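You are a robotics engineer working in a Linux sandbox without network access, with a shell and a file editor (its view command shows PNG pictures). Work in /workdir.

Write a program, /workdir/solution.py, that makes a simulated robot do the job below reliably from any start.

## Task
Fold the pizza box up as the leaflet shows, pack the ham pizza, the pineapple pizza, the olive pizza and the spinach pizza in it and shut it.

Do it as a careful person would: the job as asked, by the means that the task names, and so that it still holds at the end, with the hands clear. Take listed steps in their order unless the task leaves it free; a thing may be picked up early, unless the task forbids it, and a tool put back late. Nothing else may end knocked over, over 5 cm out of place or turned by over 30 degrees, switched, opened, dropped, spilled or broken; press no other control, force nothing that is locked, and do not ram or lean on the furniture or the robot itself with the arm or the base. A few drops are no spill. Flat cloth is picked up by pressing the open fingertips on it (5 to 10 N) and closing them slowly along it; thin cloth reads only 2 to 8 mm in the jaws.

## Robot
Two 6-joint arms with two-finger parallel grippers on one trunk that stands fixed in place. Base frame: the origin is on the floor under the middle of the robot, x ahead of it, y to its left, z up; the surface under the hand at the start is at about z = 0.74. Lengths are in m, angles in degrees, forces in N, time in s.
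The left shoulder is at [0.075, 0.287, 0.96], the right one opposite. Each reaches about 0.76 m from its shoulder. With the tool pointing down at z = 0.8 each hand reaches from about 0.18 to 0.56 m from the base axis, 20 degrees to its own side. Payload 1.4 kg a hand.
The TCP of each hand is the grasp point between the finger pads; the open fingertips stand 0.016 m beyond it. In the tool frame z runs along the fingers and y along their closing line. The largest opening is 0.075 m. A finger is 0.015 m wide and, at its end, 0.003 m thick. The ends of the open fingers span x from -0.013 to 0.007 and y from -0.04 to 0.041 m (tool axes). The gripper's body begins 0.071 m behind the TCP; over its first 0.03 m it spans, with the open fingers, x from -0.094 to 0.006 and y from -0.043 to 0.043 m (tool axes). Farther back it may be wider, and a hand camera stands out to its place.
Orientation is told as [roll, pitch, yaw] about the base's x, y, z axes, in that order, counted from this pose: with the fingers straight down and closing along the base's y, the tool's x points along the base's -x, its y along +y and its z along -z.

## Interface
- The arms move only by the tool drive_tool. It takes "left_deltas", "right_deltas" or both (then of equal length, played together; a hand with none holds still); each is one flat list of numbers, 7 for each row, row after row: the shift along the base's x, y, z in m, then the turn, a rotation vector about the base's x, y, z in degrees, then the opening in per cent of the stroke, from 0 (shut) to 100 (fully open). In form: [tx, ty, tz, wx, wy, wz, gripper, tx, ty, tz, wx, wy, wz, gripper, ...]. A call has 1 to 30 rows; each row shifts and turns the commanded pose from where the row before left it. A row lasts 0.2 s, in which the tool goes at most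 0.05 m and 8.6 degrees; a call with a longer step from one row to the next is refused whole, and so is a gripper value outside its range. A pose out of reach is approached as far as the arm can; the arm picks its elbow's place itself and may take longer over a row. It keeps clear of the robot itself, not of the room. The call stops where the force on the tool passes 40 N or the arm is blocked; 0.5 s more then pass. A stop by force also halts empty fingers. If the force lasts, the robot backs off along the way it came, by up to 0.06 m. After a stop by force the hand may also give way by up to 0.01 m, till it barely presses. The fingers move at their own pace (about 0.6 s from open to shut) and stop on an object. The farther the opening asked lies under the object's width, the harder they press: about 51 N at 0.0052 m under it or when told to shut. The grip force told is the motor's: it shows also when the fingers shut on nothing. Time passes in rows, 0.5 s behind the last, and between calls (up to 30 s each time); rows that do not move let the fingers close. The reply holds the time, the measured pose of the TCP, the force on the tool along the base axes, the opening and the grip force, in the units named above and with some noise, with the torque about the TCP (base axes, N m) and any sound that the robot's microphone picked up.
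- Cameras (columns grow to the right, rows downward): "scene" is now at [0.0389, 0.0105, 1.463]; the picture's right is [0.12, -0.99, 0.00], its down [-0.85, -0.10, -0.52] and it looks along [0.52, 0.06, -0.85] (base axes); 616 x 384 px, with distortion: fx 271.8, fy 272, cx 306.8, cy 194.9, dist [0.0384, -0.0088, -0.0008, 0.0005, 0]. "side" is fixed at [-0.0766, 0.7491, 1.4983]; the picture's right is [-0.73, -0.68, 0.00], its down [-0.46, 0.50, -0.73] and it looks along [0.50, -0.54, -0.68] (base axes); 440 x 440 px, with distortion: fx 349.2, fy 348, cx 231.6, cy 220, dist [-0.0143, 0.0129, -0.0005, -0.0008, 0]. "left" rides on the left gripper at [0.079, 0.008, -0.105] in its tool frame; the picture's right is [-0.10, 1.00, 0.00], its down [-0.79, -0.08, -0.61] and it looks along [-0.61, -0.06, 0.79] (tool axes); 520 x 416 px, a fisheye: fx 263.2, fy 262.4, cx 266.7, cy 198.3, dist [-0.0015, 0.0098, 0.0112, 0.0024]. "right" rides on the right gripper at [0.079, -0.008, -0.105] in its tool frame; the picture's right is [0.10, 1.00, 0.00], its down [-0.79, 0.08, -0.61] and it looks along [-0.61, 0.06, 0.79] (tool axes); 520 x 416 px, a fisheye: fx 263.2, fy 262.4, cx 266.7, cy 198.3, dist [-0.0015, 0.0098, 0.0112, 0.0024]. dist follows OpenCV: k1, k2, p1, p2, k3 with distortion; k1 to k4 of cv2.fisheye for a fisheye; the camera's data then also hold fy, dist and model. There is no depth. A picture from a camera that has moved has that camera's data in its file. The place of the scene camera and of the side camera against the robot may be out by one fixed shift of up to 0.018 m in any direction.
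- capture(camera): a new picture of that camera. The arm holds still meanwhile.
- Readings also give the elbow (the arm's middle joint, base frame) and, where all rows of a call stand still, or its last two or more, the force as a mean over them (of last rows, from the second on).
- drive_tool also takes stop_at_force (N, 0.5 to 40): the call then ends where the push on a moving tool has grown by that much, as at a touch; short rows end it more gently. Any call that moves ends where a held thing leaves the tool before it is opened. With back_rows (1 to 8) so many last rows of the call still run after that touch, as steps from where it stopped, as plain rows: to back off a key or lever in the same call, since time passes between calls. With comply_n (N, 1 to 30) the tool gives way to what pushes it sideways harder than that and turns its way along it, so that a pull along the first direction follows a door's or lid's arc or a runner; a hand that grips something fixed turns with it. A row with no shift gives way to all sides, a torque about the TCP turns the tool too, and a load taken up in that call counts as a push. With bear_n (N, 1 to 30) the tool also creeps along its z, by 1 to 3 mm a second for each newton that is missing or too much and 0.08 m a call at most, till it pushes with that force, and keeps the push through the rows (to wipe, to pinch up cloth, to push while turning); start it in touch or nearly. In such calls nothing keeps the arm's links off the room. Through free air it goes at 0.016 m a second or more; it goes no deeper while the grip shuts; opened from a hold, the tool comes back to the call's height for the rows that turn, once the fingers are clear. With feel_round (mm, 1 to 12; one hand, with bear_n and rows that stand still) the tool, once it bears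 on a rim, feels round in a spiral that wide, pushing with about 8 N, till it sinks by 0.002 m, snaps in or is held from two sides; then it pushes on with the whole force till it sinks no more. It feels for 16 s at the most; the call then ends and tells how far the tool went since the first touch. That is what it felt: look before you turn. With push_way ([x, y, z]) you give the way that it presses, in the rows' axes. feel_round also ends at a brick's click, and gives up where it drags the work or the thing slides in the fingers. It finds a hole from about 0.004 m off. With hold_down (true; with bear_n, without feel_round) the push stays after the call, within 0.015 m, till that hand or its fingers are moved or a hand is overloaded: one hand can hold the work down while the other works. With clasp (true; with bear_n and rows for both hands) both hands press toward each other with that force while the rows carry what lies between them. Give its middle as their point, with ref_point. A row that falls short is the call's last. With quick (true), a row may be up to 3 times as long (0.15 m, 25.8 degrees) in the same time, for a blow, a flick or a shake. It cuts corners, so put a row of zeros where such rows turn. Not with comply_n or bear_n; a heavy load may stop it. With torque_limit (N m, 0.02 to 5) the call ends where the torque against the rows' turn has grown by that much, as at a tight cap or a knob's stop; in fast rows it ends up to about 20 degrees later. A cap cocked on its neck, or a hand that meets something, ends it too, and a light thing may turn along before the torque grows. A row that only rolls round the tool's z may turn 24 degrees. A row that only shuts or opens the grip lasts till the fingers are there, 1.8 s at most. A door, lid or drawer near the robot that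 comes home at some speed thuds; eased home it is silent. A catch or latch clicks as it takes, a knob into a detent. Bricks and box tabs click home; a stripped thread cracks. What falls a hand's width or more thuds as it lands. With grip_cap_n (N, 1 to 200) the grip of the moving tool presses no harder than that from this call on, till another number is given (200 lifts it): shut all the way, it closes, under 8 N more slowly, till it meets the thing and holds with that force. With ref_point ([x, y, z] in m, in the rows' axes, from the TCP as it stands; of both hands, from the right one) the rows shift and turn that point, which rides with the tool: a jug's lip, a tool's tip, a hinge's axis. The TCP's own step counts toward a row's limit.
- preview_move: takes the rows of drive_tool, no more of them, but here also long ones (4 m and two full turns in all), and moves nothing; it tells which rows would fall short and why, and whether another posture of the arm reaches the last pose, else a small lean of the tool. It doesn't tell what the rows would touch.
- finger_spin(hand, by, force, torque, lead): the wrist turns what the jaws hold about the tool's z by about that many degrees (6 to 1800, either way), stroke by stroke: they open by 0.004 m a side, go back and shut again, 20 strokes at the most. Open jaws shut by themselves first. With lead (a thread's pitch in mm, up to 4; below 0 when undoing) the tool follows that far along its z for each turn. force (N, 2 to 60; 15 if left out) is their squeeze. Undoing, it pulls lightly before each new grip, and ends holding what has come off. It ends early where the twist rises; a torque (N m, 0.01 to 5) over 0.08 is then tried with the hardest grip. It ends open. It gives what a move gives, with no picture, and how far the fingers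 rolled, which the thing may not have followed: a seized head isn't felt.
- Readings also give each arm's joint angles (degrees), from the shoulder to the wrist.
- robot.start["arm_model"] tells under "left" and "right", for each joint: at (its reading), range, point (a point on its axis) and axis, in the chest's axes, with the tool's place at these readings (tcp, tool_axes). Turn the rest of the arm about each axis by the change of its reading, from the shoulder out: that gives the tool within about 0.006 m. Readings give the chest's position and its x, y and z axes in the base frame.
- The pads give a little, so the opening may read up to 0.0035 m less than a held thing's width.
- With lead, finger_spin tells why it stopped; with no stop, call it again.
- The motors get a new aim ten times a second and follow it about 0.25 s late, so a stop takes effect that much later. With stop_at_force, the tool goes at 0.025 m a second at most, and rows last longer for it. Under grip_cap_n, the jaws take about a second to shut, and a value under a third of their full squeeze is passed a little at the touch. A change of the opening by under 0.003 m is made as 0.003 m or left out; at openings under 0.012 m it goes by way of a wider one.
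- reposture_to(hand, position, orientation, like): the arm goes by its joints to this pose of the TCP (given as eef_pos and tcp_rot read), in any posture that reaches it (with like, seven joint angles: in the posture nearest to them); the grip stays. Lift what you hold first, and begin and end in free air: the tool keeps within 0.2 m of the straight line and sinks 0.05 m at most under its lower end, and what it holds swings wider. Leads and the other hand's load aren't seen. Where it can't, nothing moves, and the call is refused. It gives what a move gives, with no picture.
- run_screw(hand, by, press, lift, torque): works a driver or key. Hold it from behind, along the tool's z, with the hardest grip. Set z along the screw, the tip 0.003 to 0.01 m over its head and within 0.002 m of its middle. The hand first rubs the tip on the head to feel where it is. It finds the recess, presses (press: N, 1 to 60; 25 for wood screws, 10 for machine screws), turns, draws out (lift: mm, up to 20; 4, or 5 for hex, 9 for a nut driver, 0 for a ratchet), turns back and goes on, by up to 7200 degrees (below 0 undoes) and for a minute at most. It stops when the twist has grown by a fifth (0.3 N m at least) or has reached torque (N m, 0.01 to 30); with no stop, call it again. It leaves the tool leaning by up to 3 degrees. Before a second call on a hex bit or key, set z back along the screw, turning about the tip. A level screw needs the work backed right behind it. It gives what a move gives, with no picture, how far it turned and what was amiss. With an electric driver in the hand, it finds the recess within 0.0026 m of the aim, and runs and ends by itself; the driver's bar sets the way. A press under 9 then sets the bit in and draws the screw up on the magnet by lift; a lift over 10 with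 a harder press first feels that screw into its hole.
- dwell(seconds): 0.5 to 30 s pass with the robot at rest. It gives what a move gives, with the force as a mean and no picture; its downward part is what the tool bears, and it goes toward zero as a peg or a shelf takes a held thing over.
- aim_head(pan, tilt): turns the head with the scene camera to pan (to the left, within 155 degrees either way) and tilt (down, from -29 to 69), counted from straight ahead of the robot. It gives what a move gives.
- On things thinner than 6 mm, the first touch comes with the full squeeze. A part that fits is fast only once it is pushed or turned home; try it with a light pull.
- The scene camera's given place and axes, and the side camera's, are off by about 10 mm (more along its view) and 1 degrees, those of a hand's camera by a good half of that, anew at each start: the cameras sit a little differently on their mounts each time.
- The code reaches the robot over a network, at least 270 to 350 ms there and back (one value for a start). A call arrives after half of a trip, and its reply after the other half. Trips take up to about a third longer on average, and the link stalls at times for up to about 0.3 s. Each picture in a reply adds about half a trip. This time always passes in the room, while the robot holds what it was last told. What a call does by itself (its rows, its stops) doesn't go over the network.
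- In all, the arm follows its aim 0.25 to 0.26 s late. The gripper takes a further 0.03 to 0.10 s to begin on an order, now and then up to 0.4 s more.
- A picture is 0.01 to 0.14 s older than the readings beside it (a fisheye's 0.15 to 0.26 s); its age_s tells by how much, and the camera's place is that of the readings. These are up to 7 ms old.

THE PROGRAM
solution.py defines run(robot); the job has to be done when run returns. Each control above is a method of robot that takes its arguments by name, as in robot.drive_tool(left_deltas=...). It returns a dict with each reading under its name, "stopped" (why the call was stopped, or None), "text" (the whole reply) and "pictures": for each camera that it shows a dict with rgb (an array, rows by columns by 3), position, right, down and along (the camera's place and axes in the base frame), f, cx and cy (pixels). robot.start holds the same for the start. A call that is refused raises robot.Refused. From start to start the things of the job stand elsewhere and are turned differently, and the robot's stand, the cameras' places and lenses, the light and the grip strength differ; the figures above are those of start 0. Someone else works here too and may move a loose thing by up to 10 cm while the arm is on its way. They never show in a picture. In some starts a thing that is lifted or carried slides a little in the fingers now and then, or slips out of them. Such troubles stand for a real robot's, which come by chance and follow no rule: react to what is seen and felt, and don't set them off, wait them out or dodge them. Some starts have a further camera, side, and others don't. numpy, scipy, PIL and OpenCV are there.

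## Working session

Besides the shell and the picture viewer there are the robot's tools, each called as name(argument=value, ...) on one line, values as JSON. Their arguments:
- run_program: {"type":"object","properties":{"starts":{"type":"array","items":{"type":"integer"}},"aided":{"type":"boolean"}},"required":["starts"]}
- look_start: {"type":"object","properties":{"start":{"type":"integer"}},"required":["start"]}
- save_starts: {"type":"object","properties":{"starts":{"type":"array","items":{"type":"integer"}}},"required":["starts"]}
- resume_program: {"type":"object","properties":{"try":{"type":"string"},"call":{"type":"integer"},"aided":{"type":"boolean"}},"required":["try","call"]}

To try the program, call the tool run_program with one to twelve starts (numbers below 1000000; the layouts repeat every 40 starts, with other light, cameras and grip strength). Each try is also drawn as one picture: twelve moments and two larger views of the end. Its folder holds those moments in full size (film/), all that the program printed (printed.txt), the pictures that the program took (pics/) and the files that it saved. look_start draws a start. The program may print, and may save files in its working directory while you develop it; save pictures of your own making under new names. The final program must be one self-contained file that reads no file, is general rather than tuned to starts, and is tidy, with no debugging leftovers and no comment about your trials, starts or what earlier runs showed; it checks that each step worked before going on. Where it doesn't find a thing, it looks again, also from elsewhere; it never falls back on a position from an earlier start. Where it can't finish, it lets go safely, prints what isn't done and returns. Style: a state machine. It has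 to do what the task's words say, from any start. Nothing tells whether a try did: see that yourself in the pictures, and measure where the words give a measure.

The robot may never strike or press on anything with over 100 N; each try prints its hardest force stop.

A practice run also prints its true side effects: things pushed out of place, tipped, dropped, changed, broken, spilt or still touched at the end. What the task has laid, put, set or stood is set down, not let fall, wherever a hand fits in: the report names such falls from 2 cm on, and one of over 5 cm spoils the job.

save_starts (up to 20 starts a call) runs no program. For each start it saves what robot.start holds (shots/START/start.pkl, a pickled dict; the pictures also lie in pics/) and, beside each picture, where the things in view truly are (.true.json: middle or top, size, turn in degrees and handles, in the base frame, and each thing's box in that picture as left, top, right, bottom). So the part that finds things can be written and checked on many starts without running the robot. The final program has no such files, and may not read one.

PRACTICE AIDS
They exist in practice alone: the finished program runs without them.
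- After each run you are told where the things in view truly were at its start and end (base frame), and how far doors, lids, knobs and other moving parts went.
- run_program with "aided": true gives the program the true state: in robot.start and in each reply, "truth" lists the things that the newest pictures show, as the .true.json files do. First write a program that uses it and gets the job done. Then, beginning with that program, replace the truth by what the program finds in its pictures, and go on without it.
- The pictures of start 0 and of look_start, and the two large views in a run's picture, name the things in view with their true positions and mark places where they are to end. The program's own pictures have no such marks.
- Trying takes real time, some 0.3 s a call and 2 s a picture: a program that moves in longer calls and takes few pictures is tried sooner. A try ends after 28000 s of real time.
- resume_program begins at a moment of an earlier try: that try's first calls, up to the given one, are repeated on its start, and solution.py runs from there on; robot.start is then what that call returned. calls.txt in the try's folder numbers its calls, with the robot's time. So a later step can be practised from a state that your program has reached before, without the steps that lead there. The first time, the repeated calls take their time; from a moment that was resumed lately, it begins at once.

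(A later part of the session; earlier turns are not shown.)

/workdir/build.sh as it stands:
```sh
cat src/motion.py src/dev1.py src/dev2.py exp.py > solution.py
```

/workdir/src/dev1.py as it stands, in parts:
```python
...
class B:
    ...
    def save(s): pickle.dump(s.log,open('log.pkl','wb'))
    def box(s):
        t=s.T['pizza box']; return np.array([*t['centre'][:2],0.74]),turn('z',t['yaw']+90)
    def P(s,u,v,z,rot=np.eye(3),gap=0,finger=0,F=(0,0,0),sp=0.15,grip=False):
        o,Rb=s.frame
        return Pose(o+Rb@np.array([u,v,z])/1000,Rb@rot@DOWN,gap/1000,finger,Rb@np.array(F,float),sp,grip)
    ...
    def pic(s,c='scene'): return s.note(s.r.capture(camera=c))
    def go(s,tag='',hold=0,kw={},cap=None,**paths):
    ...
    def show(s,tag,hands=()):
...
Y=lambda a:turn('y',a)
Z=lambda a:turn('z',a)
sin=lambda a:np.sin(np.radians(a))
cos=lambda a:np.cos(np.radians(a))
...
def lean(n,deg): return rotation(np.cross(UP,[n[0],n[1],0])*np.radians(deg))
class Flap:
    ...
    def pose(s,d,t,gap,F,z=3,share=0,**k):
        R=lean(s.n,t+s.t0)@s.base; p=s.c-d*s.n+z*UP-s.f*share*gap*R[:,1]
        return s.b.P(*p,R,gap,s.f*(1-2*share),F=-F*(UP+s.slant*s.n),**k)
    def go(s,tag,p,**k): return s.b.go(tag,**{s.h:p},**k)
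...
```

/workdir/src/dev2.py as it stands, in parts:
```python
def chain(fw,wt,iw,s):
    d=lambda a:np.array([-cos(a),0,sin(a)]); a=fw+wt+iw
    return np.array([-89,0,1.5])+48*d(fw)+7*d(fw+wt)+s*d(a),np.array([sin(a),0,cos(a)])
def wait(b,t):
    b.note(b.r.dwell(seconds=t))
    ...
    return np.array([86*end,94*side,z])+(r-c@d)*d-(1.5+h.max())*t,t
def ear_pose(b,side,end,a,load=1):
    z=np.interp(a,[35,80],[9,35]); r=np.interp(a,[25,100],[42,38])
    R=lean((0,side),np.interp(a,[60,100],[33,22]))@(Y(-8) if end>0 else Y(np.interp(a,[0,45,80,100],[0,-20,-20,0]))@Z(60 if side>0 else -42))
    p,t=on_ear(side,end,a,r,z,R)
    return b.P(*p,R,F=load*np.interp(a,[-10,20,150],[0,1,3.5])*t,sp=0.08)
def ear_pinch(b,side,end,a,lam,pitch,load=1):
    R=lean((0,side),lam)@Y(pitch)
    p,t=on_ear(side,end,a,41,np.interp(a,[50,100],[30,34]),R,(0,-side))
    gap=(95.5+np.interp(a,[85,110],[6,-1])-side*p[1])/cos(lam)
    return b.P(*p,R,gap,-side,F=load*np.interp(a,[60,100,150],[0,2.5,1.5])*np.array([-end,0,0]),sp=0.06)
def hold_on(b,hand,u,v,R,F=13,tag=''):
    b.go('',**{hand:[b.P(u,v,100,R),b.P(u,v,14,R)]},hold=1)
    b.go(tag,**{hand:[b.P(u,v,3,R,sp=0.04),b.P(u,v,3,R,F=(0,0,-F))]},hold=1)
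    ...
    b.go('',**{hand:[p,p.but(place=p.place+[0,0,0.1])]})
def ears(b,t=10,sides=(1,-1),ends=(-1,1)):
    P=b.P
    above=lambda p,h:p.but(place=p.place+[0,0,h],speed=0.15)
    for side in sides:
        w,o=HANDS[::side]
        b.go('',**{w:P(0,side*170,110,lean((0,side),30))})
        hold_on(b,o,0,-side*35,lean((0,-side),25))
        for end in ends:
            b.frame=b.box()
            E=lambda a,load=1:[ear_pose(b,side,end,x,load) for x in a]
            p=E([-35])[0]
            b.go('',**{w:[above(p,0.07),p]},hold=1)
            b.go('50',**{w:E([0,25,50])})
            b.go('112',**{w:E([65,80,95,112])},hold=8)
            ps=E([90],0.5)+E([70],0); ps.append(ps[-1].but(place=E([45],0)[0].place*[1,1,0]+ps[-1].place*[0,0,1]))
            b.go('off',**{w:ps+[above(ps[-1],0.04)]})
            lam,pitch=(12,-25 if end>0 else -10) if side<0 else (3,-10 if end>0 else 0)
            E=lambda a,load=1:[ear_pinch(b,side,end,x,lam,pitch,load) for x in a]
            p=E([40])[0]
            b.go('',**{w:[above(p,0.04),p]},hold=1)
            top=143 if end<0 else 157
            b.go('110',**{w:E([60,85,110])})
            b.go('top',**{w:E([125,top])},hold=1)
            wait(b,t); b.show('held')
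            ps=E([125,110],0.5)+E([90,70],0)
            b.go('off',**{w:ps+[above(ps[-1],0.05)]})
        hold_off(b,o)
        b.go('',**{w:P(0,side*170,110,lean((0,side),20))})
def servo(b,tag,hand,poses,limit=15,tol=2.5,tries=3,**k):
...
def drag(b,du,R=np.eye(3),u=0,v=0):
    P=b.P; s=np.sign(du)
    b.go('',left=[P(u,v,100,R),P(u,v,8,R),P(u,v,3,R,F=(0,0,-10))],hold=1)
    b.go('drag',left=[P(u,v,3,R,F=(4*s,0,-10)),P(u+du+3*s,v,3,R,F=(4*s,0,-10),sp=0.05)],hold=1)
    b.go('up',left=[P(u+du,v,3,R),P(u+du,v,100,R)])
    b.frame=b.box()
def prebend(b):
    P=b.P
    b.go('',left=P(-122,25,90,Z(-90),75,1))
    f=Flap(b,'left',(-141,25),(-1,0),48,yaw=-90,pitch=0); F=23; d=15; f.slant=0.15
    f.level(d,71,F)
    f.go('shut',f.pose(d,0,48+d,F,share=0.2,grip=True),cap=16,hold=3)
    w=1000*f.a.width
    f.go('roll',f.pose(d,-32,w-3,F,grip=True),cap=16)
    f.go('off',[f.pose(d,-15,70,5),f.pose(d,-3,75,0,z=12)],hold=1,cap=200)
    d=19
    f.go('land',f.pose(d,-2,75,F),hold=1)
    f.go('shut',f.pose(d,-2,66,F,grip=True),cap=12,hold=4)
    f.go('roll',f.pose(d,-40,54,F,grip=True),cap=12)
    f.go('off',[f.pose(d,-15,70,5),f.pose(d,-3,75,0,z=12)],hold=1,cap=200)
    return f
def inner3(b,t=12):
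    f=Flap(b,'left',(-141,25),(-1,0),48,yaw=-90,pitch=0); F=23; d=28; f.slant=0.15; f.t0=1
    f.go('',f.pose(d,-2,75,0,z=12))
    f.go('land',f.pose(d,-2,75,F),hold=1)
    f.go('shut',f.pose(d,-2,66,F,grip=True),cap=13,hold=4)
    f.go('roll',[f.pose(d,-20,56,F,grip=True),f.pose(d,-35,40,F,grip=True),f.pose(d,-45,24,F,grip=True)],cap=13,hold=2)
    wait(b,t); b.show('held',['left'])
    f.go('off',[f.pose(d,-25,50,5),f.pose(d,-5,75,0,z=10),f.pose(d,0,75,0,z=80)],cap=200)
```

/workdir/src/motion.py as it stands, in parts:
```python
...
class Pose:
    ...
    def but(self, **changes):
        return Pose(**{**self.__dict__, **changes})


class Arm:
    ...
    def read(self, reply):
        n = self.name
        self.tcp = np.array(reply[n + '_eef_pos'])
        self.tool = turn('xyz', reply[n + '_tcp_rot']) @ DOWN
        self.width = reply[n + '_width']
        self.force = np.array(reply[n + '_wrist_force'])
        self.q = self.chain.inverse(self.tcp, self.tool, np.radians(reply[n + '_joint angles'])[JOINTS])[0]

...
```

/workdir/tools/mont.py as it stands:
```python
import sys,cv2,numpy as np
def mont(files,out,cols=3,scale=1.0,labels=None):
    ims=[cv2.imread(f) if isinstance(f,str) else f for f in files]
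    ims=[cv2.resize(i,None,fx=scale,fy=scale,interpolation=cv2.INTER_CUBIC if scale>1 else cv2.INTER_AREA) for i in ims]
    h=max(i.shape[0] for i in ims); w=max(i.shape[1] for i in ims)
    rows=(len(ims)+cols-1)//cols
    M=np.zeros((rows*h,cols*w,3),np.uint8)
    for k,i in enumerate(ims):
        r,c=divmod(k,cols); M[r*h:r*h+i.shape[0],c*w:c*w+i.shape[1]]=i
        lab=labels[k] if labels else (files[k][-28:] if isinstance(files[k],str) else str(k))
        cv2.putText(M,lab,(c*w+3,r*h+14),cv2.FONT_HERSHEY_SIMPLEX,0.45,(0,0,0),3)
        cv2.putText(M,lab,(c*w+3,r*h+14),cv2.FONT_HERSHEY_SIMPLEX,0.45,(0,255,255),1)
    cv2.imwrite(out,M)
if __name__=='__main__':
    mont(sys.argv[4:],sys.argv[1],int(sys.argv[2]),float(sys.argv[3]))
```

```bash
cd /workdir && python - <<'E'
s=open('src/dev2.py').read()
i=s.index('def ear_pose'); j=s.index('def ear_pinch')
s=s[:i]+'''def ear_pose(b,side,end,a,load=1):
    if end>0: R=lean((0,side),25)@Y(-5)
    elif side>0: R=lean((0,side),10)@Y(-22)@Z(97)
    else: R=lean((0,side),25)@Y(-5)@Z(160)
    d=np.array([end*cos(a),-side*sin(a),0]); t=np.array([-end*sin(a),-side*cos(a),0])
    p=np.array([86*end,94*side,np.interp(a,[35,80],[10,16])])+38*d-6*t
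    return b.P(*p,R,F=load*np.interp(a,[-10,20,150],[0,1,3.5])*t,sp=0.08)
'''+s[j:]
s=s.replace("b.go('112',**{w:E([65,80,95,112])},hold=8)","b.go('95',**{w:E([65,80,95])},hold=8)")
s=s.replace("ps=E([90],0.5)+E([70],0); ps.append(ps[-1].but(place=E([45],0)[0].place*[1,1,0]+ps[-1].place*[0,0,1]))\n            b.go('off',**{w:ps+[above(ps[-1],0.04)]})","ps=E([75],0.5)+E([55,30],0)\n            b.go('off',**{w:ps+[above(ps[-1],0.06)]})")
s=s.replace("p=E([40])[0]","p=E([28])[0]")
open('src/dev2.py','w').write(s)
E
cat > exp.py <<'E'
def run(robot):
    b=B(robot,('038_start0',89)); b.frame=b.box(); P=b.P
    ears(b,sides=(1,-1),ends=(1,))
    b.go('',right=P(0,-250,150))
    b.frame=b.box()
    drag(b,40)
    ears(b,sides=(-1,1),ends=(-1,))
    b.go('',right=P(0,-250,150))
    b.frame=b.box()
    prebend(b)
    b.frame=b.box()
    inner3(b)
    b.pic('left'); b.show('end')
    b.save()
E
sh build.sh
```

```text
(no output)
```

resume_program(try="038_start0", call=89, aided=true)

```text
start 0: the program ran to its end; ended at 665 s after 83 calls; force stops 1, the hardest at 40 N; side effects: pizza box front is still touched; pizza box inner is still touched; picture: runs/042_start0/film.png
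truly, at the start (base frame, m): pizza box middle [0.373, 0.142, 0.741], turned -92.0 degrees; ham pizza middle [0.41, -0.065, 0.759], turned 70.0 degrees; pizza box inside top [0.374, 0.142, 0.743], turned -92.0 degrees; pineapple pizza middle [0.379, -0.15, 0.759], turned 140.0 degrees; olive pizza middle [0.494, -0.096, 0.759], turned -150.0 degrees; spinach pizza middle [0.463, -0.181, 0.759], turned -80.0 degrees; small beech board middle [0.437, -0.123, 0.745], turned 70.0 degrees; pizza box right front ear middle [0.254, 0.028, 0.741], turned to -0.0 degrees (shut 90.0, open 0.0); pizza box front wall middle [0.26, 0.146, 0.741], turned to -0.0 degrees (shut 90.0, open 0.0); pizza box wall top middle [0.232, 0.147, 0.741], turned to -0.0 degrees (shut 90.0, open 0.0); pizza box inner wall middle [0.205, 0.148, 0.741], turned to 0.0 degrees (shut 90.0, open 0.0); pizza box right side middle [0.369, 0.024, 0.741], turned to 0.0 degrees (shut 90.0, open 0.0); pizza box left front ear middle [0.262, 0.264, 0.741], turned to -0.0 degrees (shut 90.0, open 0.0); pizza box left side middle [0.376, 0.261, 0.741], turned to 0.0 degrees (shut 90.0, open 0.0); napkin middle [0.536, -0.398, 0.759], its own corners [[0.519, -0.476, 0.741], [0.457, -0.378, 0.741], [0.627, -0.301, 0.741], [0.66, -0.479, 0.741]], 32% lying open; pizza box right back ear middle [0.482, 0.021, 0.741], turned to 0.0 degrees (shut 90.0, open 0.0)
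truly, at the end (base frame, m): pizza box middle [0.422, 0.144, 0.742], turned -88.0 degrees; ham pizza middle [0.41, -0.067, 0.759], turned 70.0 degrees; pizza box inside top [0.424, 0.144, 0.743], turned -88.0 degrees; pineapple pizza middle [0.379, -0.151, 0.759], turned 140.0 degrees; olive pizza middle [0.494, -0.097, 0.759], turned -150.0 degrees; spinach pizza middle [0.464, -0.182, 0.759], turned -80.0 degrees; pizza box inner wall middle [0.287, 0.138, 0.764], turned to 104.9 degrees (shut 90.0, open 0.0); pizza box front wall middle [0.309, 0.139, 0.741], turned to 0.0 degrees (shut 90.0, open 0.0); pizza box wall top middle [0.282, 0.138, 0.742], turned to 5.8 degrees (shut 90.0, open 0.0); pizza box left front ear middle [0.333, 0.206, 0.766], turned to 88.3 degrees (shut 90.0, open 0.0); pizza box right front ear middle [0.325, 0.071, 0.766], turned to 60.7 degrees (shut 90.0, open 0.0); pizza box left side middle [0.418, 0.238, 0.766], turned to 89.1 degrees (shut 90.0, open 0.0); small beech board middle [0.437, -0.124, 0.745], turned 70.0 degrees; pizza box right side middle [0.426, 0.05, 0.766], turned to 89.2 degrees (shut 90.0, open 0.0); pizza box left back ear middle [0.503, 0.215, 0.766], turned to 93.8 degrees (shut 90.0, open 0.0); pizza box right back ear middle [0.509, 0.08, 0.766], turned to 92.7 degrees (shut 90.0, open 0.0)
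truly, parts that move: pizza box right front ear turns from 90 (shut) to 0 (open) degrees: -0 at the start, -13.2 to 112.9 on the way, 60.7 at the end; pizza box front wall turns from 90 (shut) to 0 (open) degrees: -0 at the start, -1.5 to 0.2 on the way, 0 at the end; pizza box wall top turns from 90 (shut) to 0 (open) degrees: -0 at the start, -0.1 to 14.7 on the way, 5.8 at the end; pizza box inner wall turns from 90 (shut) to 0 (open) degrees: 0 at the start, -0.1 to 105 on the way, 104.9 at the end; pizza box right side turns from 90 (shut) to 0 (open) degrees: 0 at the start, 0 to 92.5 on the way, 89.2 at the end; pizza box left front ear turns from 90 (shut) to 0 (open) degrees: -0 at the start, -12.2 to 148.5 on the way, 88.3 at the end; pizza box left side turns from 90 (shut) to 0 (open) degrees: 0 at the start, 0 to 92.1 on the way, 89.1 at the end; pizza box right back ear turns from 90 (shut) to 0 (open) degrees: 0 at the start, -13.6 to 158.9 on the way, 92.7 at the end
rbe=93 
121 up L[11 1 97] e[6 0 -3] F[1 -1 3] M[0 1 0] w0/40 | 408 143 741 0  
126 50 R[-110 -69 13] e[5 0 1] F[3 7 -2] M[-1 0 -1] w0/40 | 408 143 741 0 rfe=56 
127 95 R[-77 -56 21] e[12 0 5] F[6 6 -2] M[-1 1 2] w0/40 | 408 143 741 0 rfe=113 rs=88 
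128 off R[-117 -74 74] e[4 6 4] F[0 1 3] M[-1 0 -1] w0/39 | 408 143 741 0 rfe=61 rs=87 
130 110 R[-94 -51 38] e[-7 1 4] F[11 6 -2] M[0 2 2] w43/0 | 408 143 741 0 rfe=88 rs=90 
131 top R[-93 -65 36] e[-24 1 2] F[12 6 -2] M[0 1 2] w30/0 | 410 143 741 0 rfe=90 rs=92 
132 held | 412 143 741 1 rfe=91 
133 off R[-114 -49 86] e[6 7 4] F[-1 1 2] M[-1 0 -1] w44/0 | 412 143 741 1 rfe=61 rs=89 
140 50 L[-113 67 13] e[2 -1 1] F[4 -4 -2] M[0 0 1] w0/40 | 412 143 741 1 lfe=57 ls=85 
141 95 L[-78 57 20] e[10 1 4] F[5 -3 -3] M[0 1 1] w0/39 | 412 143 741 1 lfe=110 ls=84 
142 off L[-106 81 79] e[16 1 9] F[1 2 3] M[-1 1 -1] w0/39 | 412 143 741 1 lfe=60 ls=83 
144 110 L[-77 56 35] e[14 1 1] F[7 -1 -2] M[1 1 0] w39/0 | 412 143 741 1 lfe=122 ls=90 
145 top L[-61 69 35] e[11 2 1] F[7 0 -2] M[-1 1 -1] w28/0 | 413 143 741 1 lfe=148 ls=88 
146 held | 413 143 741 1  
147 off L[-110 59 83] e[11 -3 1] F[1 -1 2] M[1 1 0] w40/0 | 413 143 741 1 lfe=88 ls=87 
153 land L[-132 28 1] e[-6 3 -2] F[3 2 -26] M[0 8 0] w70/0 | 413 143 742 1  
level 3 0.87
160 shut L[-143 28 1] e[-8 3 -2] F[7 0 -23] M[0 6 0] w63/13 | 410 143 742 1  
161 roll L[-129 28 2] e[-6 3 -1] F[9 -2 -22] M[1 5 0] w58/9 | 410 143 742 1 iw=26 lfe=89 wt=15 
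162 off L[-126 25 13] e[-3 0 1] F[-5 2 2] M[0 -1 0] w73/0 | 410 143 742 1 iw=7 lfe=88 wt=0 
163 land L[-129 29 0] e[-10 4 -3] F[6 0 -28] M[1 11 1] w74/0 | 410 143 742 1  
164 shut L[-129 29 1] e[-9 4 -2] F[10 -1 -25] M[0 9 0] w65/14 | 411 143 742 1 iw=8 
165 roll L[-129 28 2] e[-9 4 -1] F[9 -1 -24] M[-2 4 3] w55/6 | 411 143 742 1 iw=50 lfe=97 ls=92 wt=9 
166 off L[-128 27 11] e[-4 0 -1] F[-5 2 2] M[0 -1 1] w73/0 | 415 144 742 2 iw=21 lfe=88 ls=89 wt=0 
168 land L[-121 26 1] e[-5 -1 -2] F[3 2 -26] M[-1 8 0] w73/0 | 418 143 742 2  
169 shut L[-121 25 1] e[-5 -1 -2] F[6 0 -24] M[0 8 0] w68/14 | 418 143 742 2 iw=22 
170 roll L[-116 25 1] e[0 -1 -2] F[9 0 -26] M[-2 -3 1] w45/8 | 418 143 742 2 iw=97 
171 held L[-116 25 2] e[0 -1 -1] F[8 -1 -25] M[-2 -3 1] w44/9 | 418 143 742 2 iw=100 
STOP stopped in row 2 (left hand): the force on the tool passed its limit at 40 N (the readings are from after the stop); the commanded pose is now the measured one []
172 off L[-120 25 6] e[0 -1 -74] F[0 1 -2] M[-1 2 2] w37/0 | 422 144 742 2 iw=105 wt=6
```

```bash
cd /workdir && cut -c1-200 runs/042_start0/printed.txt | head -24; python - <<'E'
s=open('src/dev2.py').read()
s=s.replace("np.interp(a,[85,110],[6,-1])","np.interp(a,[110,130],[10,-1])")
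s=s.replace("b.go('top',**{w:E([125,top])},hold=1)","b.go('top',**{w:E([130,top])},hold=1)")
s=s.replace("def ears(b,t=10,sides=(1,-1),ends=(-1,1)):","def ears(b,t=10,sides=(1,-1),ends=(-1,1),first=True):")
i=s.index("            p=E([-35])[0]"); j=s.index("            lam,pitch=")
s=s[:i]+"            if first:\n"+''.join('    '+l+'\n' for l in s[i:j].splitlines())+s[j:]
i=s.index('def inner3')
s=s[:i]+'''def inner3(b,t=12):
    f=Flap(b,'left',(-141,22),(-1,0),48,yaw=-90,pitch=0); F=23; d=30; f.slant=0.15; f.t0=1
    f.go('',f.pose(d,-2,75,0,z=12))
    f.go('land',[f.pose(d,-2,75,0,sp=0.04),f.pose(d,-2,75,F)],hold=1)
    f.go('shut',f.pose(d,-2,66,F,grip=True),cap=13,hold=4)
    f.go('roll',f.pose(d,-20,56,F,grip=True),cap=13,hold=1)
    f.go('roll',f.pose(d,-35,40,F,grip=True),cap=18,hold=2)
    f.go('roll',f.pose(d,-43,24,F,grip=True),cap=22,hold=2)
    wait(b,t); b.show('held',['left'])
    f.a.want.gap=f.a.width
    f.go('off',[f.pose(d,-40,50,15),f.pose(d,-25,70,5),f.pose(d,-5,75,0,z=10),f.pose(d,0,75,0,z=80)],cap=200)
'''
s=s.replace("f=Flap(b,'left',(-141,25),(-1,0),48,yaw=-90,pitch=0); F=23; d=15","f=Flap(b,'left',(-141,20),(-1,0),48,yaw=-90,pitch=0); F=23; d=15")
s=s.replace("    d=19\n","    d=19; b.frame=b.box()\n")
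open('src/dev2.py','w').write(s)
E
cat > exp.py <<'E'
def run(robot):
    b=B(robot,('042_start0',149)); b.frame=b.box(); P=b.P
    ears(b,sides=(-1,),ends=(-1,),first=False)
    b.go('',right=P(0,-250,150))
    b.frame=b.box()
    prebend(b)
    b.frame=b.box()
    inner3(b)
    b.pic('left'); b.show('end')
    b.save()
E
sh build.sh; sed -n 145,152p runs/042_start0/calls.txt
```

```text
94 50 L[108 68 6] e[-7 0 -6] F[-9 -2 2] M[1 0 1] w0/38 | 378 144 741 -2 lbe=61 lfe=-12 ls=89 rbe=-14 rfe=-13 rs=89 
95 95 L[97 58 9] e[3 7 -7] F[-12 -3 4] M[1 -1 1] w0/38 | 375 145 741 0 lbe=89 ls=92 
96 off L[134 76 67] e[6 1 -3] F[2 1 2] M[-1 1 -1] w0/38 | 375 145 741 0 lbe=47 ls=89 
98 110 L[71 56 28] e[-15 5 -6] F[-8 -1 2] M[1 -1 1] w40/0 | 375 145 741 0 lbe=123 ls=87 
99 top L[57 77 30] e[-5 5 -4] F[-8 3 1] M[-1 -1 -1] w19/0 | 375 145 741 0 lbe=158 ls=89 
100 held | 375 145 741 0  
101 off L[121 58 78] e[6 0 -4] F[2 0 3] M[-1 1 -1] w40/0 | 375 145 741 0 lbe=95 ls=87 
108 50 R[115 -67 16] e[0 2 4] F[12 9 -1] M[0 1 -1] w0/38 | 375 145 741 0 rbe=53 
109 95 R[100 -58 11] e[8 -5 -5] F[-8 -1 3] M[-2 -1 -1] w0/38 | 373 144 741 -1 rbe=87 rs=92 
110 off R[132 -76 69] e[7 1 -1] F[1 1 1] M[0 2 0] w0/38 | 373 144 741 -1 rbe=47 rs=89 
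112 110 R[78 -52 24] e[-11 -2 -10] F[-8 -7 3] M[1 -1 -1] w43/1 | 373 144 741 -1 rbe=127 rs=92 
113 top R[57 -76 25] e[-7 -5 -9] F[-8 -6 1] M[1 0 0] w21/0 | 373 144 741 -1 rbe=159 rs=81 
114 held | 373 144 741 -1  
115 off R[121 -55 78] e[4 4 -4] F[1 1 3] M[0 1 1] w42/0 | 373 144 741 0 rbe=94 rs=89 
120 drag L[4 4 2] e[-4 3 -1] F[12 -2 -12] M[0 0 -1] w0/40 | 408 143 741 0 lbe=94 rbe=93 
121 up L[11 1 97] e[6 0 -3] F[1 -1 3] M[0 1 0] w0/40 | 408 143 741 0  
126 50 R[-110 -69 13] e[5 0 1] F[3 7 -2] M[-1 0 -1] w0/40 | 408 143 741 0 rfe=56 
127 95 R[-77 -56 21] e[12 0 5] F[6 6 -2] M[-1 1 2] w0/40 | 408 143 741 0 rfe=113 rs=88 
128 off R[-117 -74 74] e[4 6 4] F[0 1 3] M[-1 0 -1] w0/39 | 408 143 741 0 rfe=61 rs=87 
130 110 R[-94 -51 38] e[-7 1 4] F[11 6 -2] M[0 2 2] w43/0 | 408 143 741 0 rfe=88 rs=90 
131 top R[-93 -65 36] e[-24 1 2] F[12 6 -2] M[0 1 2] w30/0 | 410 143 741 0 rfe=90 rs=92 
132 held | 412 143 741 1 rfe=91 
133 off R[-114 -49 86] e[6 7 4] F[-1 1 2] M[-1 0 -1] w44/0 | 412 143 741 1 rfe=61 rs=89 
140 50 L[-113 67 13] e[2 -1 1] F[4 -4 -2] M[0 0 1] w0/40 | 412 143 741 1 lfe=57 ls=85 
145 591.9 s drive_tool
146 602.8 s dwell
147 605.5 s drive_tool
148 608.0 s drive_tool
149 610.1 s drive_tool
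150 612.6 s drive_tool
151 616.3 s drive_tool
152 617.8 s drive_tool
```

resume_program(try="042_start0", call=149, aided=true)

```text
start 0: the program ran to its end; ended at 700 s after 35 calls; force stops 0; side effects: none; picture: runs/043_start0/film.png
truly, at the start (base frame, m): pizza box middle [0.373, 0.142, 0.741], turned -92.0 degrees; ham pizza middle [0.41, -0.065, 0.759], turned 70.0 degrees; pizza box inside top [0.374, 0.142, 0.743], turned -92.0 degrees; pineapple pizza middle [0.379, -0.15, 0.759], turned 140.0 degrees; olive pizza middle [0.494, -0.096, 0.759], turned -150.0 degrees; spinach pizza middle [0.463, -0.181, 0.759], turned -80.0 degrees; small beech board middle [0.437, -0.123, 0.745], turned 70.0 degrees; pizza box right front ear middle [0.254, 0.028, 0.741], turned to -0.0 degrees (shut 90.0, open 0.0); pizza box front wall middle [0.26, 0.146, 0.741], turned to -0.0 degrees (shut 90.0, open 0.0); pizza box wall top middle [0.232, 0.147, 0.741], turned to -0.0 degrees (shut 90.0, open 0.0); pizza box inner wall middle [0.205, 0.148, 0.741], turned to 0.0 degrees (shut 90.0, open 0.0); pizza box right side middle [0.369, 0.024, 0.741], turned to 0.0 degrees (shut 90.0, open 0.0); pizza box left front ear middle [0.262, 0.264, 0.741], turned to -0.0 degrees (shut 90.0, open 0.0); pizza box left side middle [0.376, 0.261, 0.741], turned to 0.0 degrees (shut 90.0, open 0.0); napkin middle [0.536, -0.398, 0.759], its own corners [[0.519, -0.476, 0.741], [0.457, -0.378, 0.741], [0.627, -0.301, 0.741], [0.66, -0.479, 0.741]], 32% lying open; pizza box right back ear middle [0.482, 0.021, 0.741], turned to 0.0 degrees (shut 90.0, open 0.0)
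truly, at the end (base frame, m): pizza box middle [0.414, 0.143, 0.742], turned -89.0 degrees; ham pizza middle [0.41, -0.067, 0.759], turned 70.0 degrees; pizza box inside top [0.416, 0.143, 0.743], turned -89.0 degrees; pineapple pizza middle [0.379, -0.151, 0.759], turned 140.0 degrees; olive pizza middle [0.494, -0.097, 0.759], turned -150.0 degrees; spinach pizza middle [0.464, -0.182, 0.759], turned -80.0 degrees; pizza box inner wall middle [0.272, 0.14, 0.766], turned to 90.1 degrees (shut 90.0, open 0.0); pizza box wall top middle [0.274, 0.14, 0.742], turned to 3.2 degrees (shut 90.0, open 0.0); pizza box left front ear middle [0.326, 0.207, 0.767], turned to 88.3 degrees (shut 90.0, open 0.0); pizza box front wall middle [0.301, 0.141, 0.741], turned to 0.0 degrees (shut 90.0, open 0.0); pizza box right front ear middle [0.327, 0.076, 0.766], turned to 84.5 degrees (shut 90.0, open 0.0); small beech board middle [0.437, -0.124, 0.745], turned 70.0 degrees; pizza box left side middle [0.412, 0.238, 0.766], turned to 87.1 degrees (shut 90.0, open 0.0); pizza box right side middle [0.417, 0.049, 0.766], turned to 89.3 degrees (shut 90.0, open 0.0); pizza box right back ear middle [0.5, 0.078, 0.766], turned to 93.0 degrees (shut 90.0, open 0.0); pizza box left back ear middle [0.497, 0.213, 0.767], turned to 94.1 degrees (shut 90.0, open 0.0)
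truly, parts that move: pizza box right front ear turns from 90 (shut) to 0 (open) degrees: -0 at the start, -13.2 to 142.6 on the way, 84.5 at the end; pizza box front wall turns from 90 (shut) to 0 (open) degrees: -0 at the start, -0.2 to 0.2 on the way, 0 at the end; pizza box wall top turns from 90 (shut) to 0 (open) degrees: -0 at the start, -0.1 to 15.9 on the way, 3.2 at the end; pizza box inner wall turns from 90 (shut) to 0 (open) degrees: 0 at the start, -0.1 to 151.5 on the way, 90.1 at the end; pizza box right side turns from 90 (shut) to 0 (open) degrees: 0 at the start, 0 to 92.5 on the way, 89.3 at the end; pizza box left front ear turns from 90 (shut) to 0 (open) degrees: -0 at the start, -12.2 to 148.5 on the way, 88.3 at the end; pizza box left side turns from 90 (shut) to 0 (open) degrees: 0 at the start, 0 to 92.1 on the way, 87.1 at the end; pizza box right back ear turns from 90 (shut) to 0 (open) degrees: 0 at the start, -13.6 to 158.9 on the way, 93 at the end
154 110 R[-70 -49 39] e[16 4 5] F[6 5 -1] M[-1 0 0] w53/0 | 413 143 741 1 lbe=94 lfe=88 ls=87 rbe=93 rfe=114 rs=88 
155 top R[-59 -68 41] e[8 -3 7] F[8 7 -3] M[0 1 0] w29/1 | 413 143 741 1 rfe=142 rs=92 
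156 held | 413 143 741 1 rfe=143 
157 off R[-109 -50 87] e[7 7 5] F[-1 2 2] M[-1 1 -1] w49/0 | 413 143 741 1 rfe=85 rs=89 
163 land L[-131 22 1] e[-5 2 -2] F[3 1 -26] M[0 8 0] w70/0 | 413 143 741 1  
level 2 0.47
169 shut L[-142 23 1] e[-5 3 -2] F[8 -1 -23] M[2 8 0] w61/13 | 412 143 741 1 rfe=84 
170 roll L[-128 22 2] e[-3 2 -1] F[8 -1 -24] M[1 5 1] w57/8 | 412 143 741 1 iw=27 wt=16 
171 off L[-128 21 13] e[-3 1 1] F[-4 2 2] M[0 -1 1] w73/0 | 412 143 742 1 iw=7 wt=2 
172 land L[-129 23 1] e[-7 3 -2] F[2 1 -26] M[0 9 1] w75/0 | 412 143 742 1  
173 shut L[-129 24 1] e[-7 4 -2] F[8 0 -23] M[0 9 0] w62/14 | 412 143 742 1 iw=8 
174 roll L[-127 23 2] e[-5 3 -1] F[9 -2 -24] M[1 2 1] w54/8 | 412 143 742 1 iw=50 wt=11 
175 off L[-124 20 13] e[-2 0 1] F[-5 2 2] M[0 -1 0] w73/0 | 412 143 742 1 iw=22 wt=2 
177 land L[-117 22 1] e[-4 0 -2] F[6 2 -25] M[-1 8 0] w73/0 | 414 143 742 1 iw=21 
178 shut L[-117 22 1] e[-4 0 -2] F[8 2 -22] M[0 8 0] w71/14 | 414 143 742 1 iw=23 
179 roll L[-115 22 2] e[-2 0 -1] F[7 -1 -24] M[0 5 0] w64/10 | 414 143 742 1 iw=48 wt=9 
180 roll L[-116 22 2] e[-3 0 -1] F[8 -2 -23] M[1 2 0] w42/0 | 414 143 742 1 iw=90 wt=10 
181 roll L[-116 22 2] e[-3 0 -1] F[8 -1 -24] M[0 -3 0] w11/20 | 414 143 742 1 iw=148 wt=6 
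182 held L[-117 22 3] e[-4 0 0] F[8 -2 -23] M[-1 -5 1] w10/24 | 414 143 742 1 iw=152 wt=0 
183 off L[-109 18 82] e[4 -4 2] F[-2 -1 3] M[1 0 1] w73/0 | 414 143 742 1 iw=90 wt=3 
184 end | 414 143 742 1
```

```bash
cd /workdir
cat >> src/dev2.py <<'E'
RF=lambda t,s=-20:lean((-1,0),t)@Z(-90)@Y(s)
def front_up(b,v=12):
    P=b.P; R=RF
    b.go('',left=[P(-144,v,80,R(0),40),P(-144,v,26,R(0),40)])
    hold_on(b,'right',25,-45,lean((0,-1),30),14,'hold')
    b.go('pinch',left=P(-144,v,26,R(0),3,grip=True),cap=15,hold=4)
    def G(fw,**k):
        p,t=chain(fw,3,90,25)
        return P(*(p+[0,v,0]),R(-fw-3),3,grip=True,sp=0.06,**k)
    b.go('lift',left=[G(fw,F=np.array([sin(fw),0,cos(fw)])*1.5) for fw in (15,30,44)],hold=8)
    p=G(21)
    b.go('back',left=p)
    b.go('open',left=[p.but(gap=0.03,grip=False),P(-163,v,30,R(0),75,-1),P(-160,v,8,R(12),75,-1)],cap=200,hold=1)
    path=[]
    for fw in (22,40,55,70,84):
        r=np.interp(fw,[22,55],[40,36])
        path.append(P(-89-r*cos(fw)-1.5*sin(fw),v,r*sin(fw),R(14),75,-1,F=np.array([sin(fw),0,cos(fw)*0.5])*2,sp=0.06))
    servo(b,'raise','left',path,limit=8,tries=2)
E
cat > exp.py <<'E'
def run(robot):
    b=B(robot,('043_start0',184)); b.frame=b.box(); P=b.P; R=RF; v=12
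    front_up(b,v)
    N=lambda z,t,gap,F=(3,0),**k:P(-92,v,z,R(t),gap,-1,F=(F[0],0,F[1]),sp=0.06,**k)
    servo(b,'lean','left',[N(30,45,75)],limit=8,tries=3)
    b.go('close',left=N(30,45,50).but(push=b.L.want.push),hold=1,cap=25)
    b.pic('left')
    for z,t,g,F in ((30,40,43,(2,-2)),(29,33,37,(1,-3)),(28,24,30,(1,-4)),(26,16,24,(2,-3)),(24,8,17,(2,-2)),(22,0,10,(2,0))):
        servo(b,'press','left',[N(z,t,g,F)],limit=8,tries=2,hold=2)
    b.go('squeeze',left=b.L.want.but(grip=True),hold=4,cap=200)
    b.pic('left')
    b.save()
E
sh build.sh
```

```text
(no output)
```

resume_program(try="043_start0", call=184, aided=true)

```text
start 0: the program ran to its end; ended at 760 s after 35 calls; force stops 0; side effects: pizza box front is still touched; pizza box roll is still touched; pizza box inner is still touched; pizza box right side is still touched; picture: runs/044_start0/film.png
truly, at the start (base frame, m): pizza box middle [0.373, 0.142, 0.741], turned -92.0 degrees; ham pizza middle [0.41, -0.065, 0.759], turned 70.0 degrees; pizza box inside top [0.374, 0.142, 0.743], turned -92.0 degrees; pineapple pizza middle [0.379, -0.15, 0.759], turned 140.0 degrees; olive pizza middle [0.494, -0.096, 0.759], turned -150.0 degrees; spinach pizza middle [0.463, -0.181, 0.759], turned -80.0 degrees; small beech board middle [0.437, -0.123, 0.745], turned 70.0 degrees; pizza box right front ear middle [0.254, 0.028, 0.741], turned to -0.0 degrees (shut 90.0, open 0.0); pizza box front wall middle [0.26, 0.146, 0.741], turned to -0.0 degrees (shut 90.0, open 0.0); pizza box wall top middle [0.232, 0.147, 0.741], turned to -0.0 degrees (shut 90.0, open 0.0); pizza box inner wall middle [0.205, 0.148, 0.741], turned to 0.0 degrees (shut 90.0, open 0.0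); pizza box right side middle [0.369, 0.024, 0.741], turned to 0.0 degrees (shut 90.0, open 0.0); pizza box left front ear middle [0.262, 0.264, 0.741], turned to -0.0 degrees (shut 90.0, open 0.0); pizza box left side middle [0.376, 0.261, 0.741], turned to 0.0 degrees (shut 90.0, open 0.0); napkin middle [0.536, -0.398, 0.759], its own corners [[0.519, -0.476, 0.741], [0.457, -0.378, 0.741], [0.627, -0.301, 0.741], [0.66, -0.479, 0.741]], 32% lying open; pizza box right back ear middle [0.482, 0.021, 0.741], turned to 0.0 degrees (shut 90.0, open 0.0)
truly, at the end (base frame, m): pizza box middle [0.436, 0.143, 0.741], turned -93.0 degrees; ham pizza middle [0.41, -0.067, 0.759], turned 70.0 degrees; pizza box inside top [0.437, 0.143, 0.743], turned -93.0 degrees; pineapple pizza middle [0.379, -0.151, 0.759], turned 140.0 degrees; olive pizza middle [0.494, -0.097, 0.759], turned -150.0 degrees; spinach pizza middle [0.464, -0.182, 0.759], turned -80.0 degrees; pizza box inner wall middle [0.36, 0.146, 0.791], turned to 113.7 degrees (shut 90.0, open 0.0); pizza box wall top middle [0.338, 0.147, 0.792], turned to -2.3 degrees (shut 90.0, open 0.0); pizza box front wall middle [0.342, 0.147, 0.765], turned to 80.0 degrees (shut 90.0, open 0.0); pizza box right side middle [0.432, 0.05, 0.766], turned to 92.2 degrees (shut 90.0, open 0.0); pizza box left front ear middle [0.352, 0.213, 0.767], turned to 88.5 degrees (shut 90.0, open 0.0); pizza box right back ear middle [0.52, 0.073, 0.764], turned to 86.8 degrees (shut 90.0, open 0.0); pizza box right front ear middle [0.364, 0.077, 0.765], turned to 126.5 degrees (shut 90.0, open 0.0); pizza box back wall middle [0.549, 0.138, 0.741], turned to 0.1 degrees (shut 90.0, open 0.0); pizza box left side middle [0.44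, 0.238, 0.766], turned to 87.1 degrees (shut 90.0, open 0.0); pizza box left back ear middle [0.522, 0.208, 0.767], turned to 94.0 degrees (shut 90.0, open 0.0)
truly, parts that move: pizza box right front ear turns from 90 (shut) to 0 (open) degrees: -0 at the start, -0 to 142.6 on the way, 126.5 at the end; pizza box front wall turns from 90 (shut) to 0 (open) degrees: -0 at the start, -0.2 to 90.4 on the way, 80 at the end; pizza box wall top turns from 90 (shut) to 0 (open) degrees: -0 at the start, -2.9 to 15.9 on the way, -2.3 at the end; pizza box inner wall turns from 90 (shut) to 0 (open) degrees: 0 at the start, -0.1 to 151.5 on the way, 113.7 at the end; pizza box right side turns from 90 (shut) to 0 (open) degrees: 0 at the start, 0 to 92.2 on the way, 92.2 at the end; pizza box left front ear turns from 90 (shut) to 0 (open) degrees: -0 at the start, -0 to 89.9 on the way, 88.5 at the end; pizza box left side turns from 90 (shut) to 0 (open) degrees: 0 at the start, 0 to 87.1 on the way, 87.1 at the end; pizza box right back ear turns from 90 (shut) to 0 (open) degrees: 0 at the start, 0 to 93 on the way, 86.8 at the end
187 hold R[23 -47 2] e[-2 -2 -1] F[7 5 -18] M[5 6 1] w0/40 | 414 143 741 1 iw=90 lbe=94 lfe=88 ls=87 rbe=93 rfe=84 rs=86 wt=3 
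188 pinch L[-144 15 23] e[0 3 -3] F[2 2 -2] M[-2 0 0] w3/17 | 414 143 741 1 iw=88 wt=2 
189 lift L[-115 15 58] e[-4 3 1] F[11 -2 -1] M[0 1 0] w3/17 | 415 143 744 1 fw=41 iw=92 rs=88 wt=4 
190 back L[-132 16 45] e[-3 2 0] F[-7 0 2] M[1 -1 2] w3/17 | 414 143 742 2 fw=22 iw=88 rbe=92 rs=87 wt=3 
191 open L[-163 16 8] e[-3 2 0] F[-5 1 3] M[0 -1 0] w75/0 | 414 143 741 2 fw=19 iw=89 
193 raise 1 x[2 2 2] L[-138 13 13] e[-11 -2 -2] F[11 0 -2] M[0 0 -1] w75/2 | 415 143 741 2  
195 raise 1 x[ 5  1 -4] L[-131 13 25] e[-9 2 1] F[8 0 2] M[2 -2 0] w75/2 | 417 144 741 1 fw=32 rs=86 
197 raise 1 x[ 6  0 -5] L[-129 11 27] e[-9 5 -2] F[14 -2 -2] M[1 -3 1] w75/2 | 423 145 741 -1 fw=36 rbe=88 rs=85 
199 raise 1 x[6 0 2] L[-128 10 27] e[-11 6 -7] F[14 -2 -3] M[1 -2 1] w75/2 | 428 145 741 -2 rbe=87 rs=84 
201 raise 1 x[ 8 -2 -1] L[-121 12 36] e[-5 6 0] F[16 -3 -5] M[0 -4 2] w75/2 | 435 143 741 -2 fw=48 rs=82 
204 lean 2 x[-6  1  5] L[-100 0 43] e[13 -7 13] F[-1 0 -3] M[0 1 0] w75/0 | 435 143 741 -2 fw=78 lfe=89 rfe=87 
205 close L[-110 4 35] e[4 -2 5] F[0 1 -5] M[-2 -1 1] w50/2 | 435 143 741 -2 fw=59 iw=90 lfe=88 rfe=85 
208 press 1 x[-2  0  0] L[-118 3 29] e[-3 -1 -1] F[1 0 0] M[0 1 0] w45/19 | 436 144 741 -3 fw=47 iw=112 wt=0 
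209 press 0 x[-2  0  0] L[-116 2 31] e[-1 -1 2] F[2 2 -1] M[-1 2 1] w45/25 | 436 144 741 -3 fw=52 rfe=91 
211 press 1 x[ 2 -1 -8] L[-111 3 33] e[3 -1 5] F[8 -3 -16] M[1 0 3] w45/25 | 436 144 741 -3 fw=60 rfe=102 
213 press 1 x[ 1 -2 -8] L[-103 3 34] e[12 -1 8] F[8 -4 -16] M[0 0 1] w44/25 | 436 143 741 -3 fw=71 iw=114 rfe=116 rs=86 wt=-3 
215 press 1 x[ 1 -2 -8] L[-99 3 35] e[16 -2 11] F[8 -3 -17] M[0 0 2] w44/23 | 436 143 741 -3 fw=78 iw=115 rfe=126 rs=92 
217 press 1 x[ 0 -2 -8] L[-99 3 35] e[16 -1 13] F[8 -4 -16] M[-2 3 3] w45/28 | 436 143 741 -3 fw=79 iw=113 rfe=127 wt=0 
218 squeeze L[-98 3 35] e[16 -1 13] F[9 -4 -16] M[-1 3 3] w44/50 | 436 143 741 -3 fw=80 iw=114 wt=-2
```

```bash
cd /workdir && ls runs/044_start0/pics runs/044_start0/film && python - <<'E'
import sys; sys.path.insert(0,'tools')
from mont import mont
import glob
mont(sorted(glob.glob('runs/044_start0/pics/*left.png'))[-2:],'tmp/m.png',2,1.3)
E
```

```text
runs/044_start0/film:
00_608s.png
01_608s.png
02_640s.png
03_640s.png
04_676s.png
05_676s.png
06_712s.png
07_712s.png
08_750s.png
09_750s.png
10_760s.png
11_760s.png

runs/044_start0/pics:
231_left.json
231_left.png
254_left.json
254_left.png
268_left.json
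268_left.png
```

View /workdir/tmp/m.png

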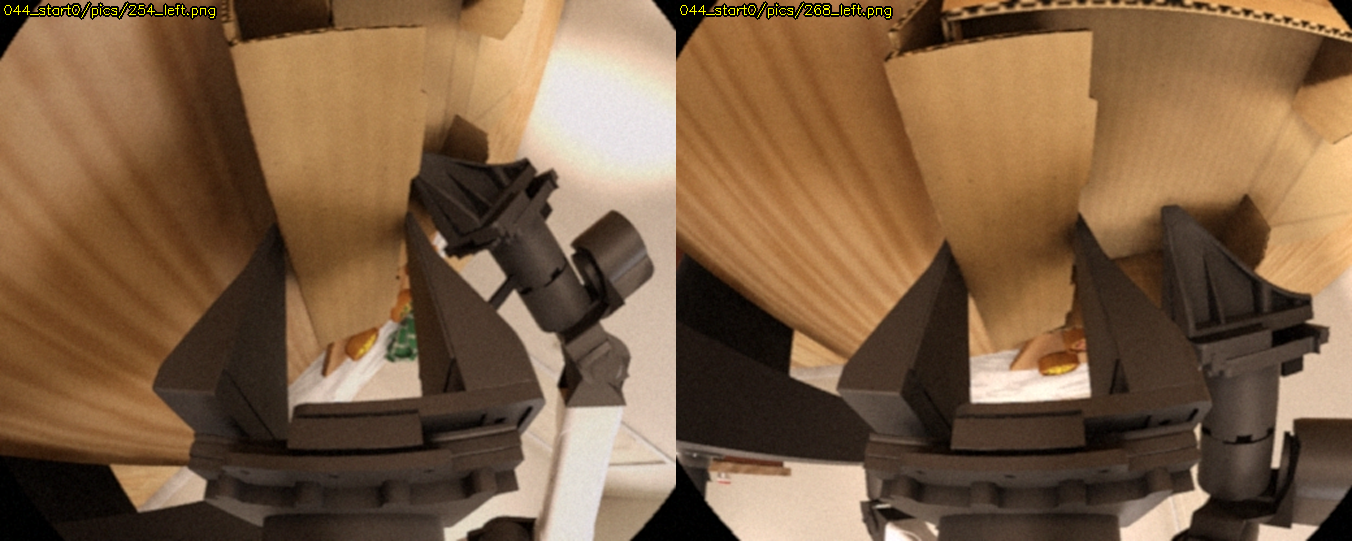

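View /workdir/runs/044_start0/film.png

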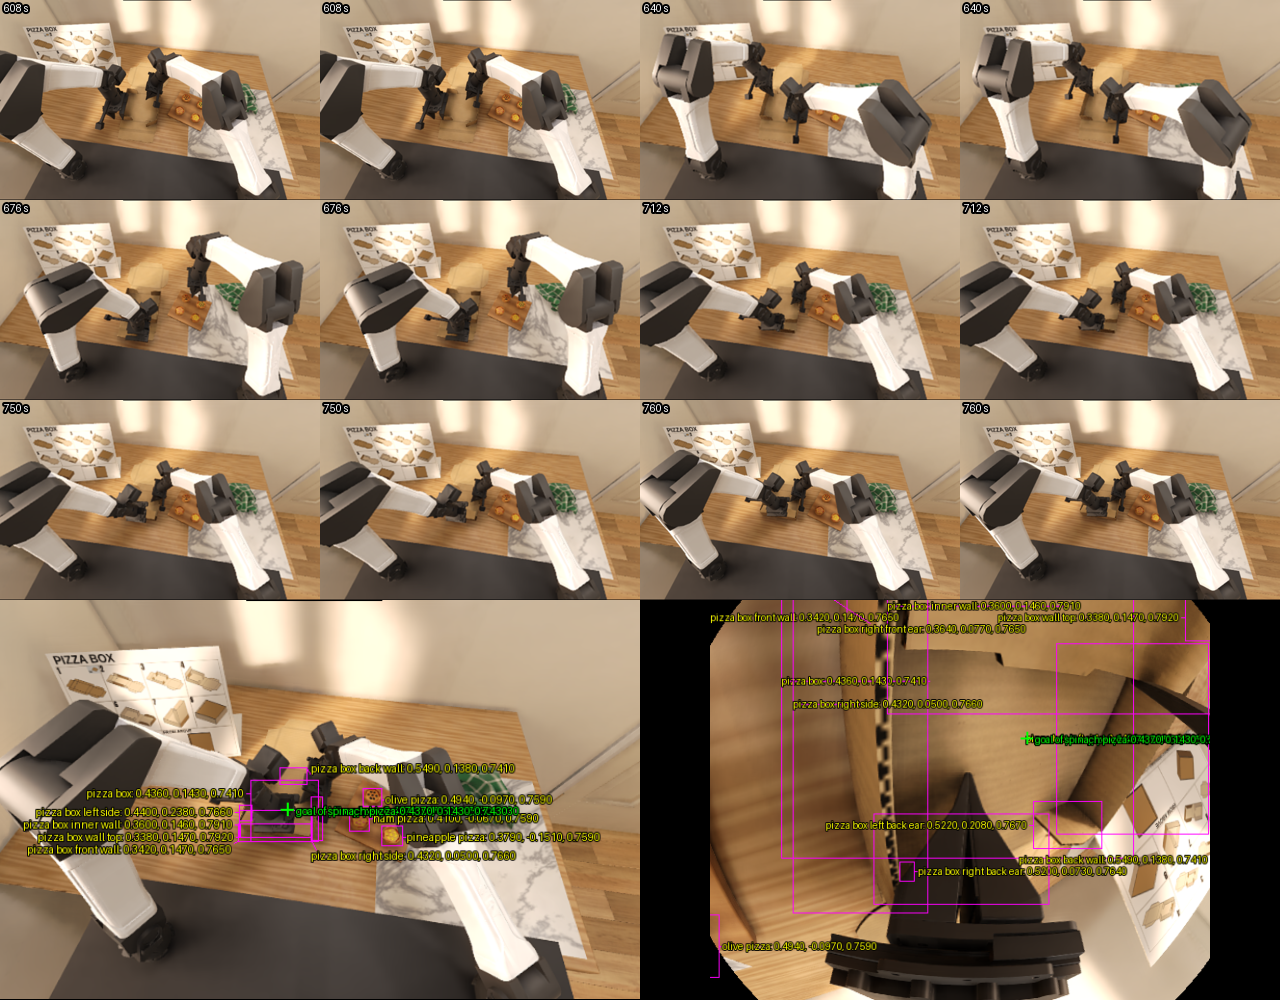

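```bash
cd /workdir && python - <<'E'
s=open('src/dev2.py').read()
i=s.index("    path=[]\n    for fw in (22,40,55,70,84)")
s=s[:i]+'''    front_raise(b,v)
def front_raise(b,v):
    P=b.P; R=RF; path=[]
    for fw,lam in ((20,14),(35,20),(50,26),(65,32),(75,38),(84,45)):
        c=np.array([-89-56*cos(fw)-1.5*sin(fw),v,1.5+55*sin(fw)])
        e=np.interp(fw,[20,60,84],[14,20,26])
        d=np.array([sin(lam),0,-cos(lam)]) if lam<90-fw else np.array([cos(fw),0,-sin(fw)])
        path.append(P(*(c+e*d+[1,0,0]),R(lam),75,-1,F=np.array([sin(fw),0,cos(fw)*0.5])*2,sp=0.06))
    servo(b,'raise','left',path,limit=6,tries=2)
'''
s=s.replace("hold_on(b,'right',25,-45,lean((0,-1),30),14,'hold')","hold_on(b,'right',5,-40,lean((0,-1),30),15,'hold')")
open('src/dev2.py','w').write(s)
E
cat > exp.py <<'E'
def run(robot):
    b=B(robot,('043_start0',184)); b.frame=b.box(); P=b.P; R=RF; v=12
    front_up(b,v)
    b.frame=b.box()
    N=lambda z,t,gap,F=(3,0),**k:P(-92,v,z,R(t),gap,-1,F=(F[0],0,F[1]),sp=0.06,**k)
    servo(b,'lean','left',[N(30,45,75,(2,0))],limit=8,tries=3)
    b.go('close',left=N(30,45,50).but(push=b.L.want.push),hold=1,cap=25)
    b.pic('left')
    for z,t,g,F in ((30,40,43,(2,-2)),(29,33,37,(1,-3)),(28,24,30,(1,-4)),(26,16,24,(2,-3)),(24,8,17,(2,-2)),(22,0,10,(2,0))):
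        servo(b,'press','left',[N(z,t,g,F)],limit=8,tries=2,hold=2)
    b.go('squeeze',left=b.L.want.but(grip=True),hold=4,cap=200)
    b.pic('left')
    b.save()
E
sh build.sh
```

```text
(no output)
```

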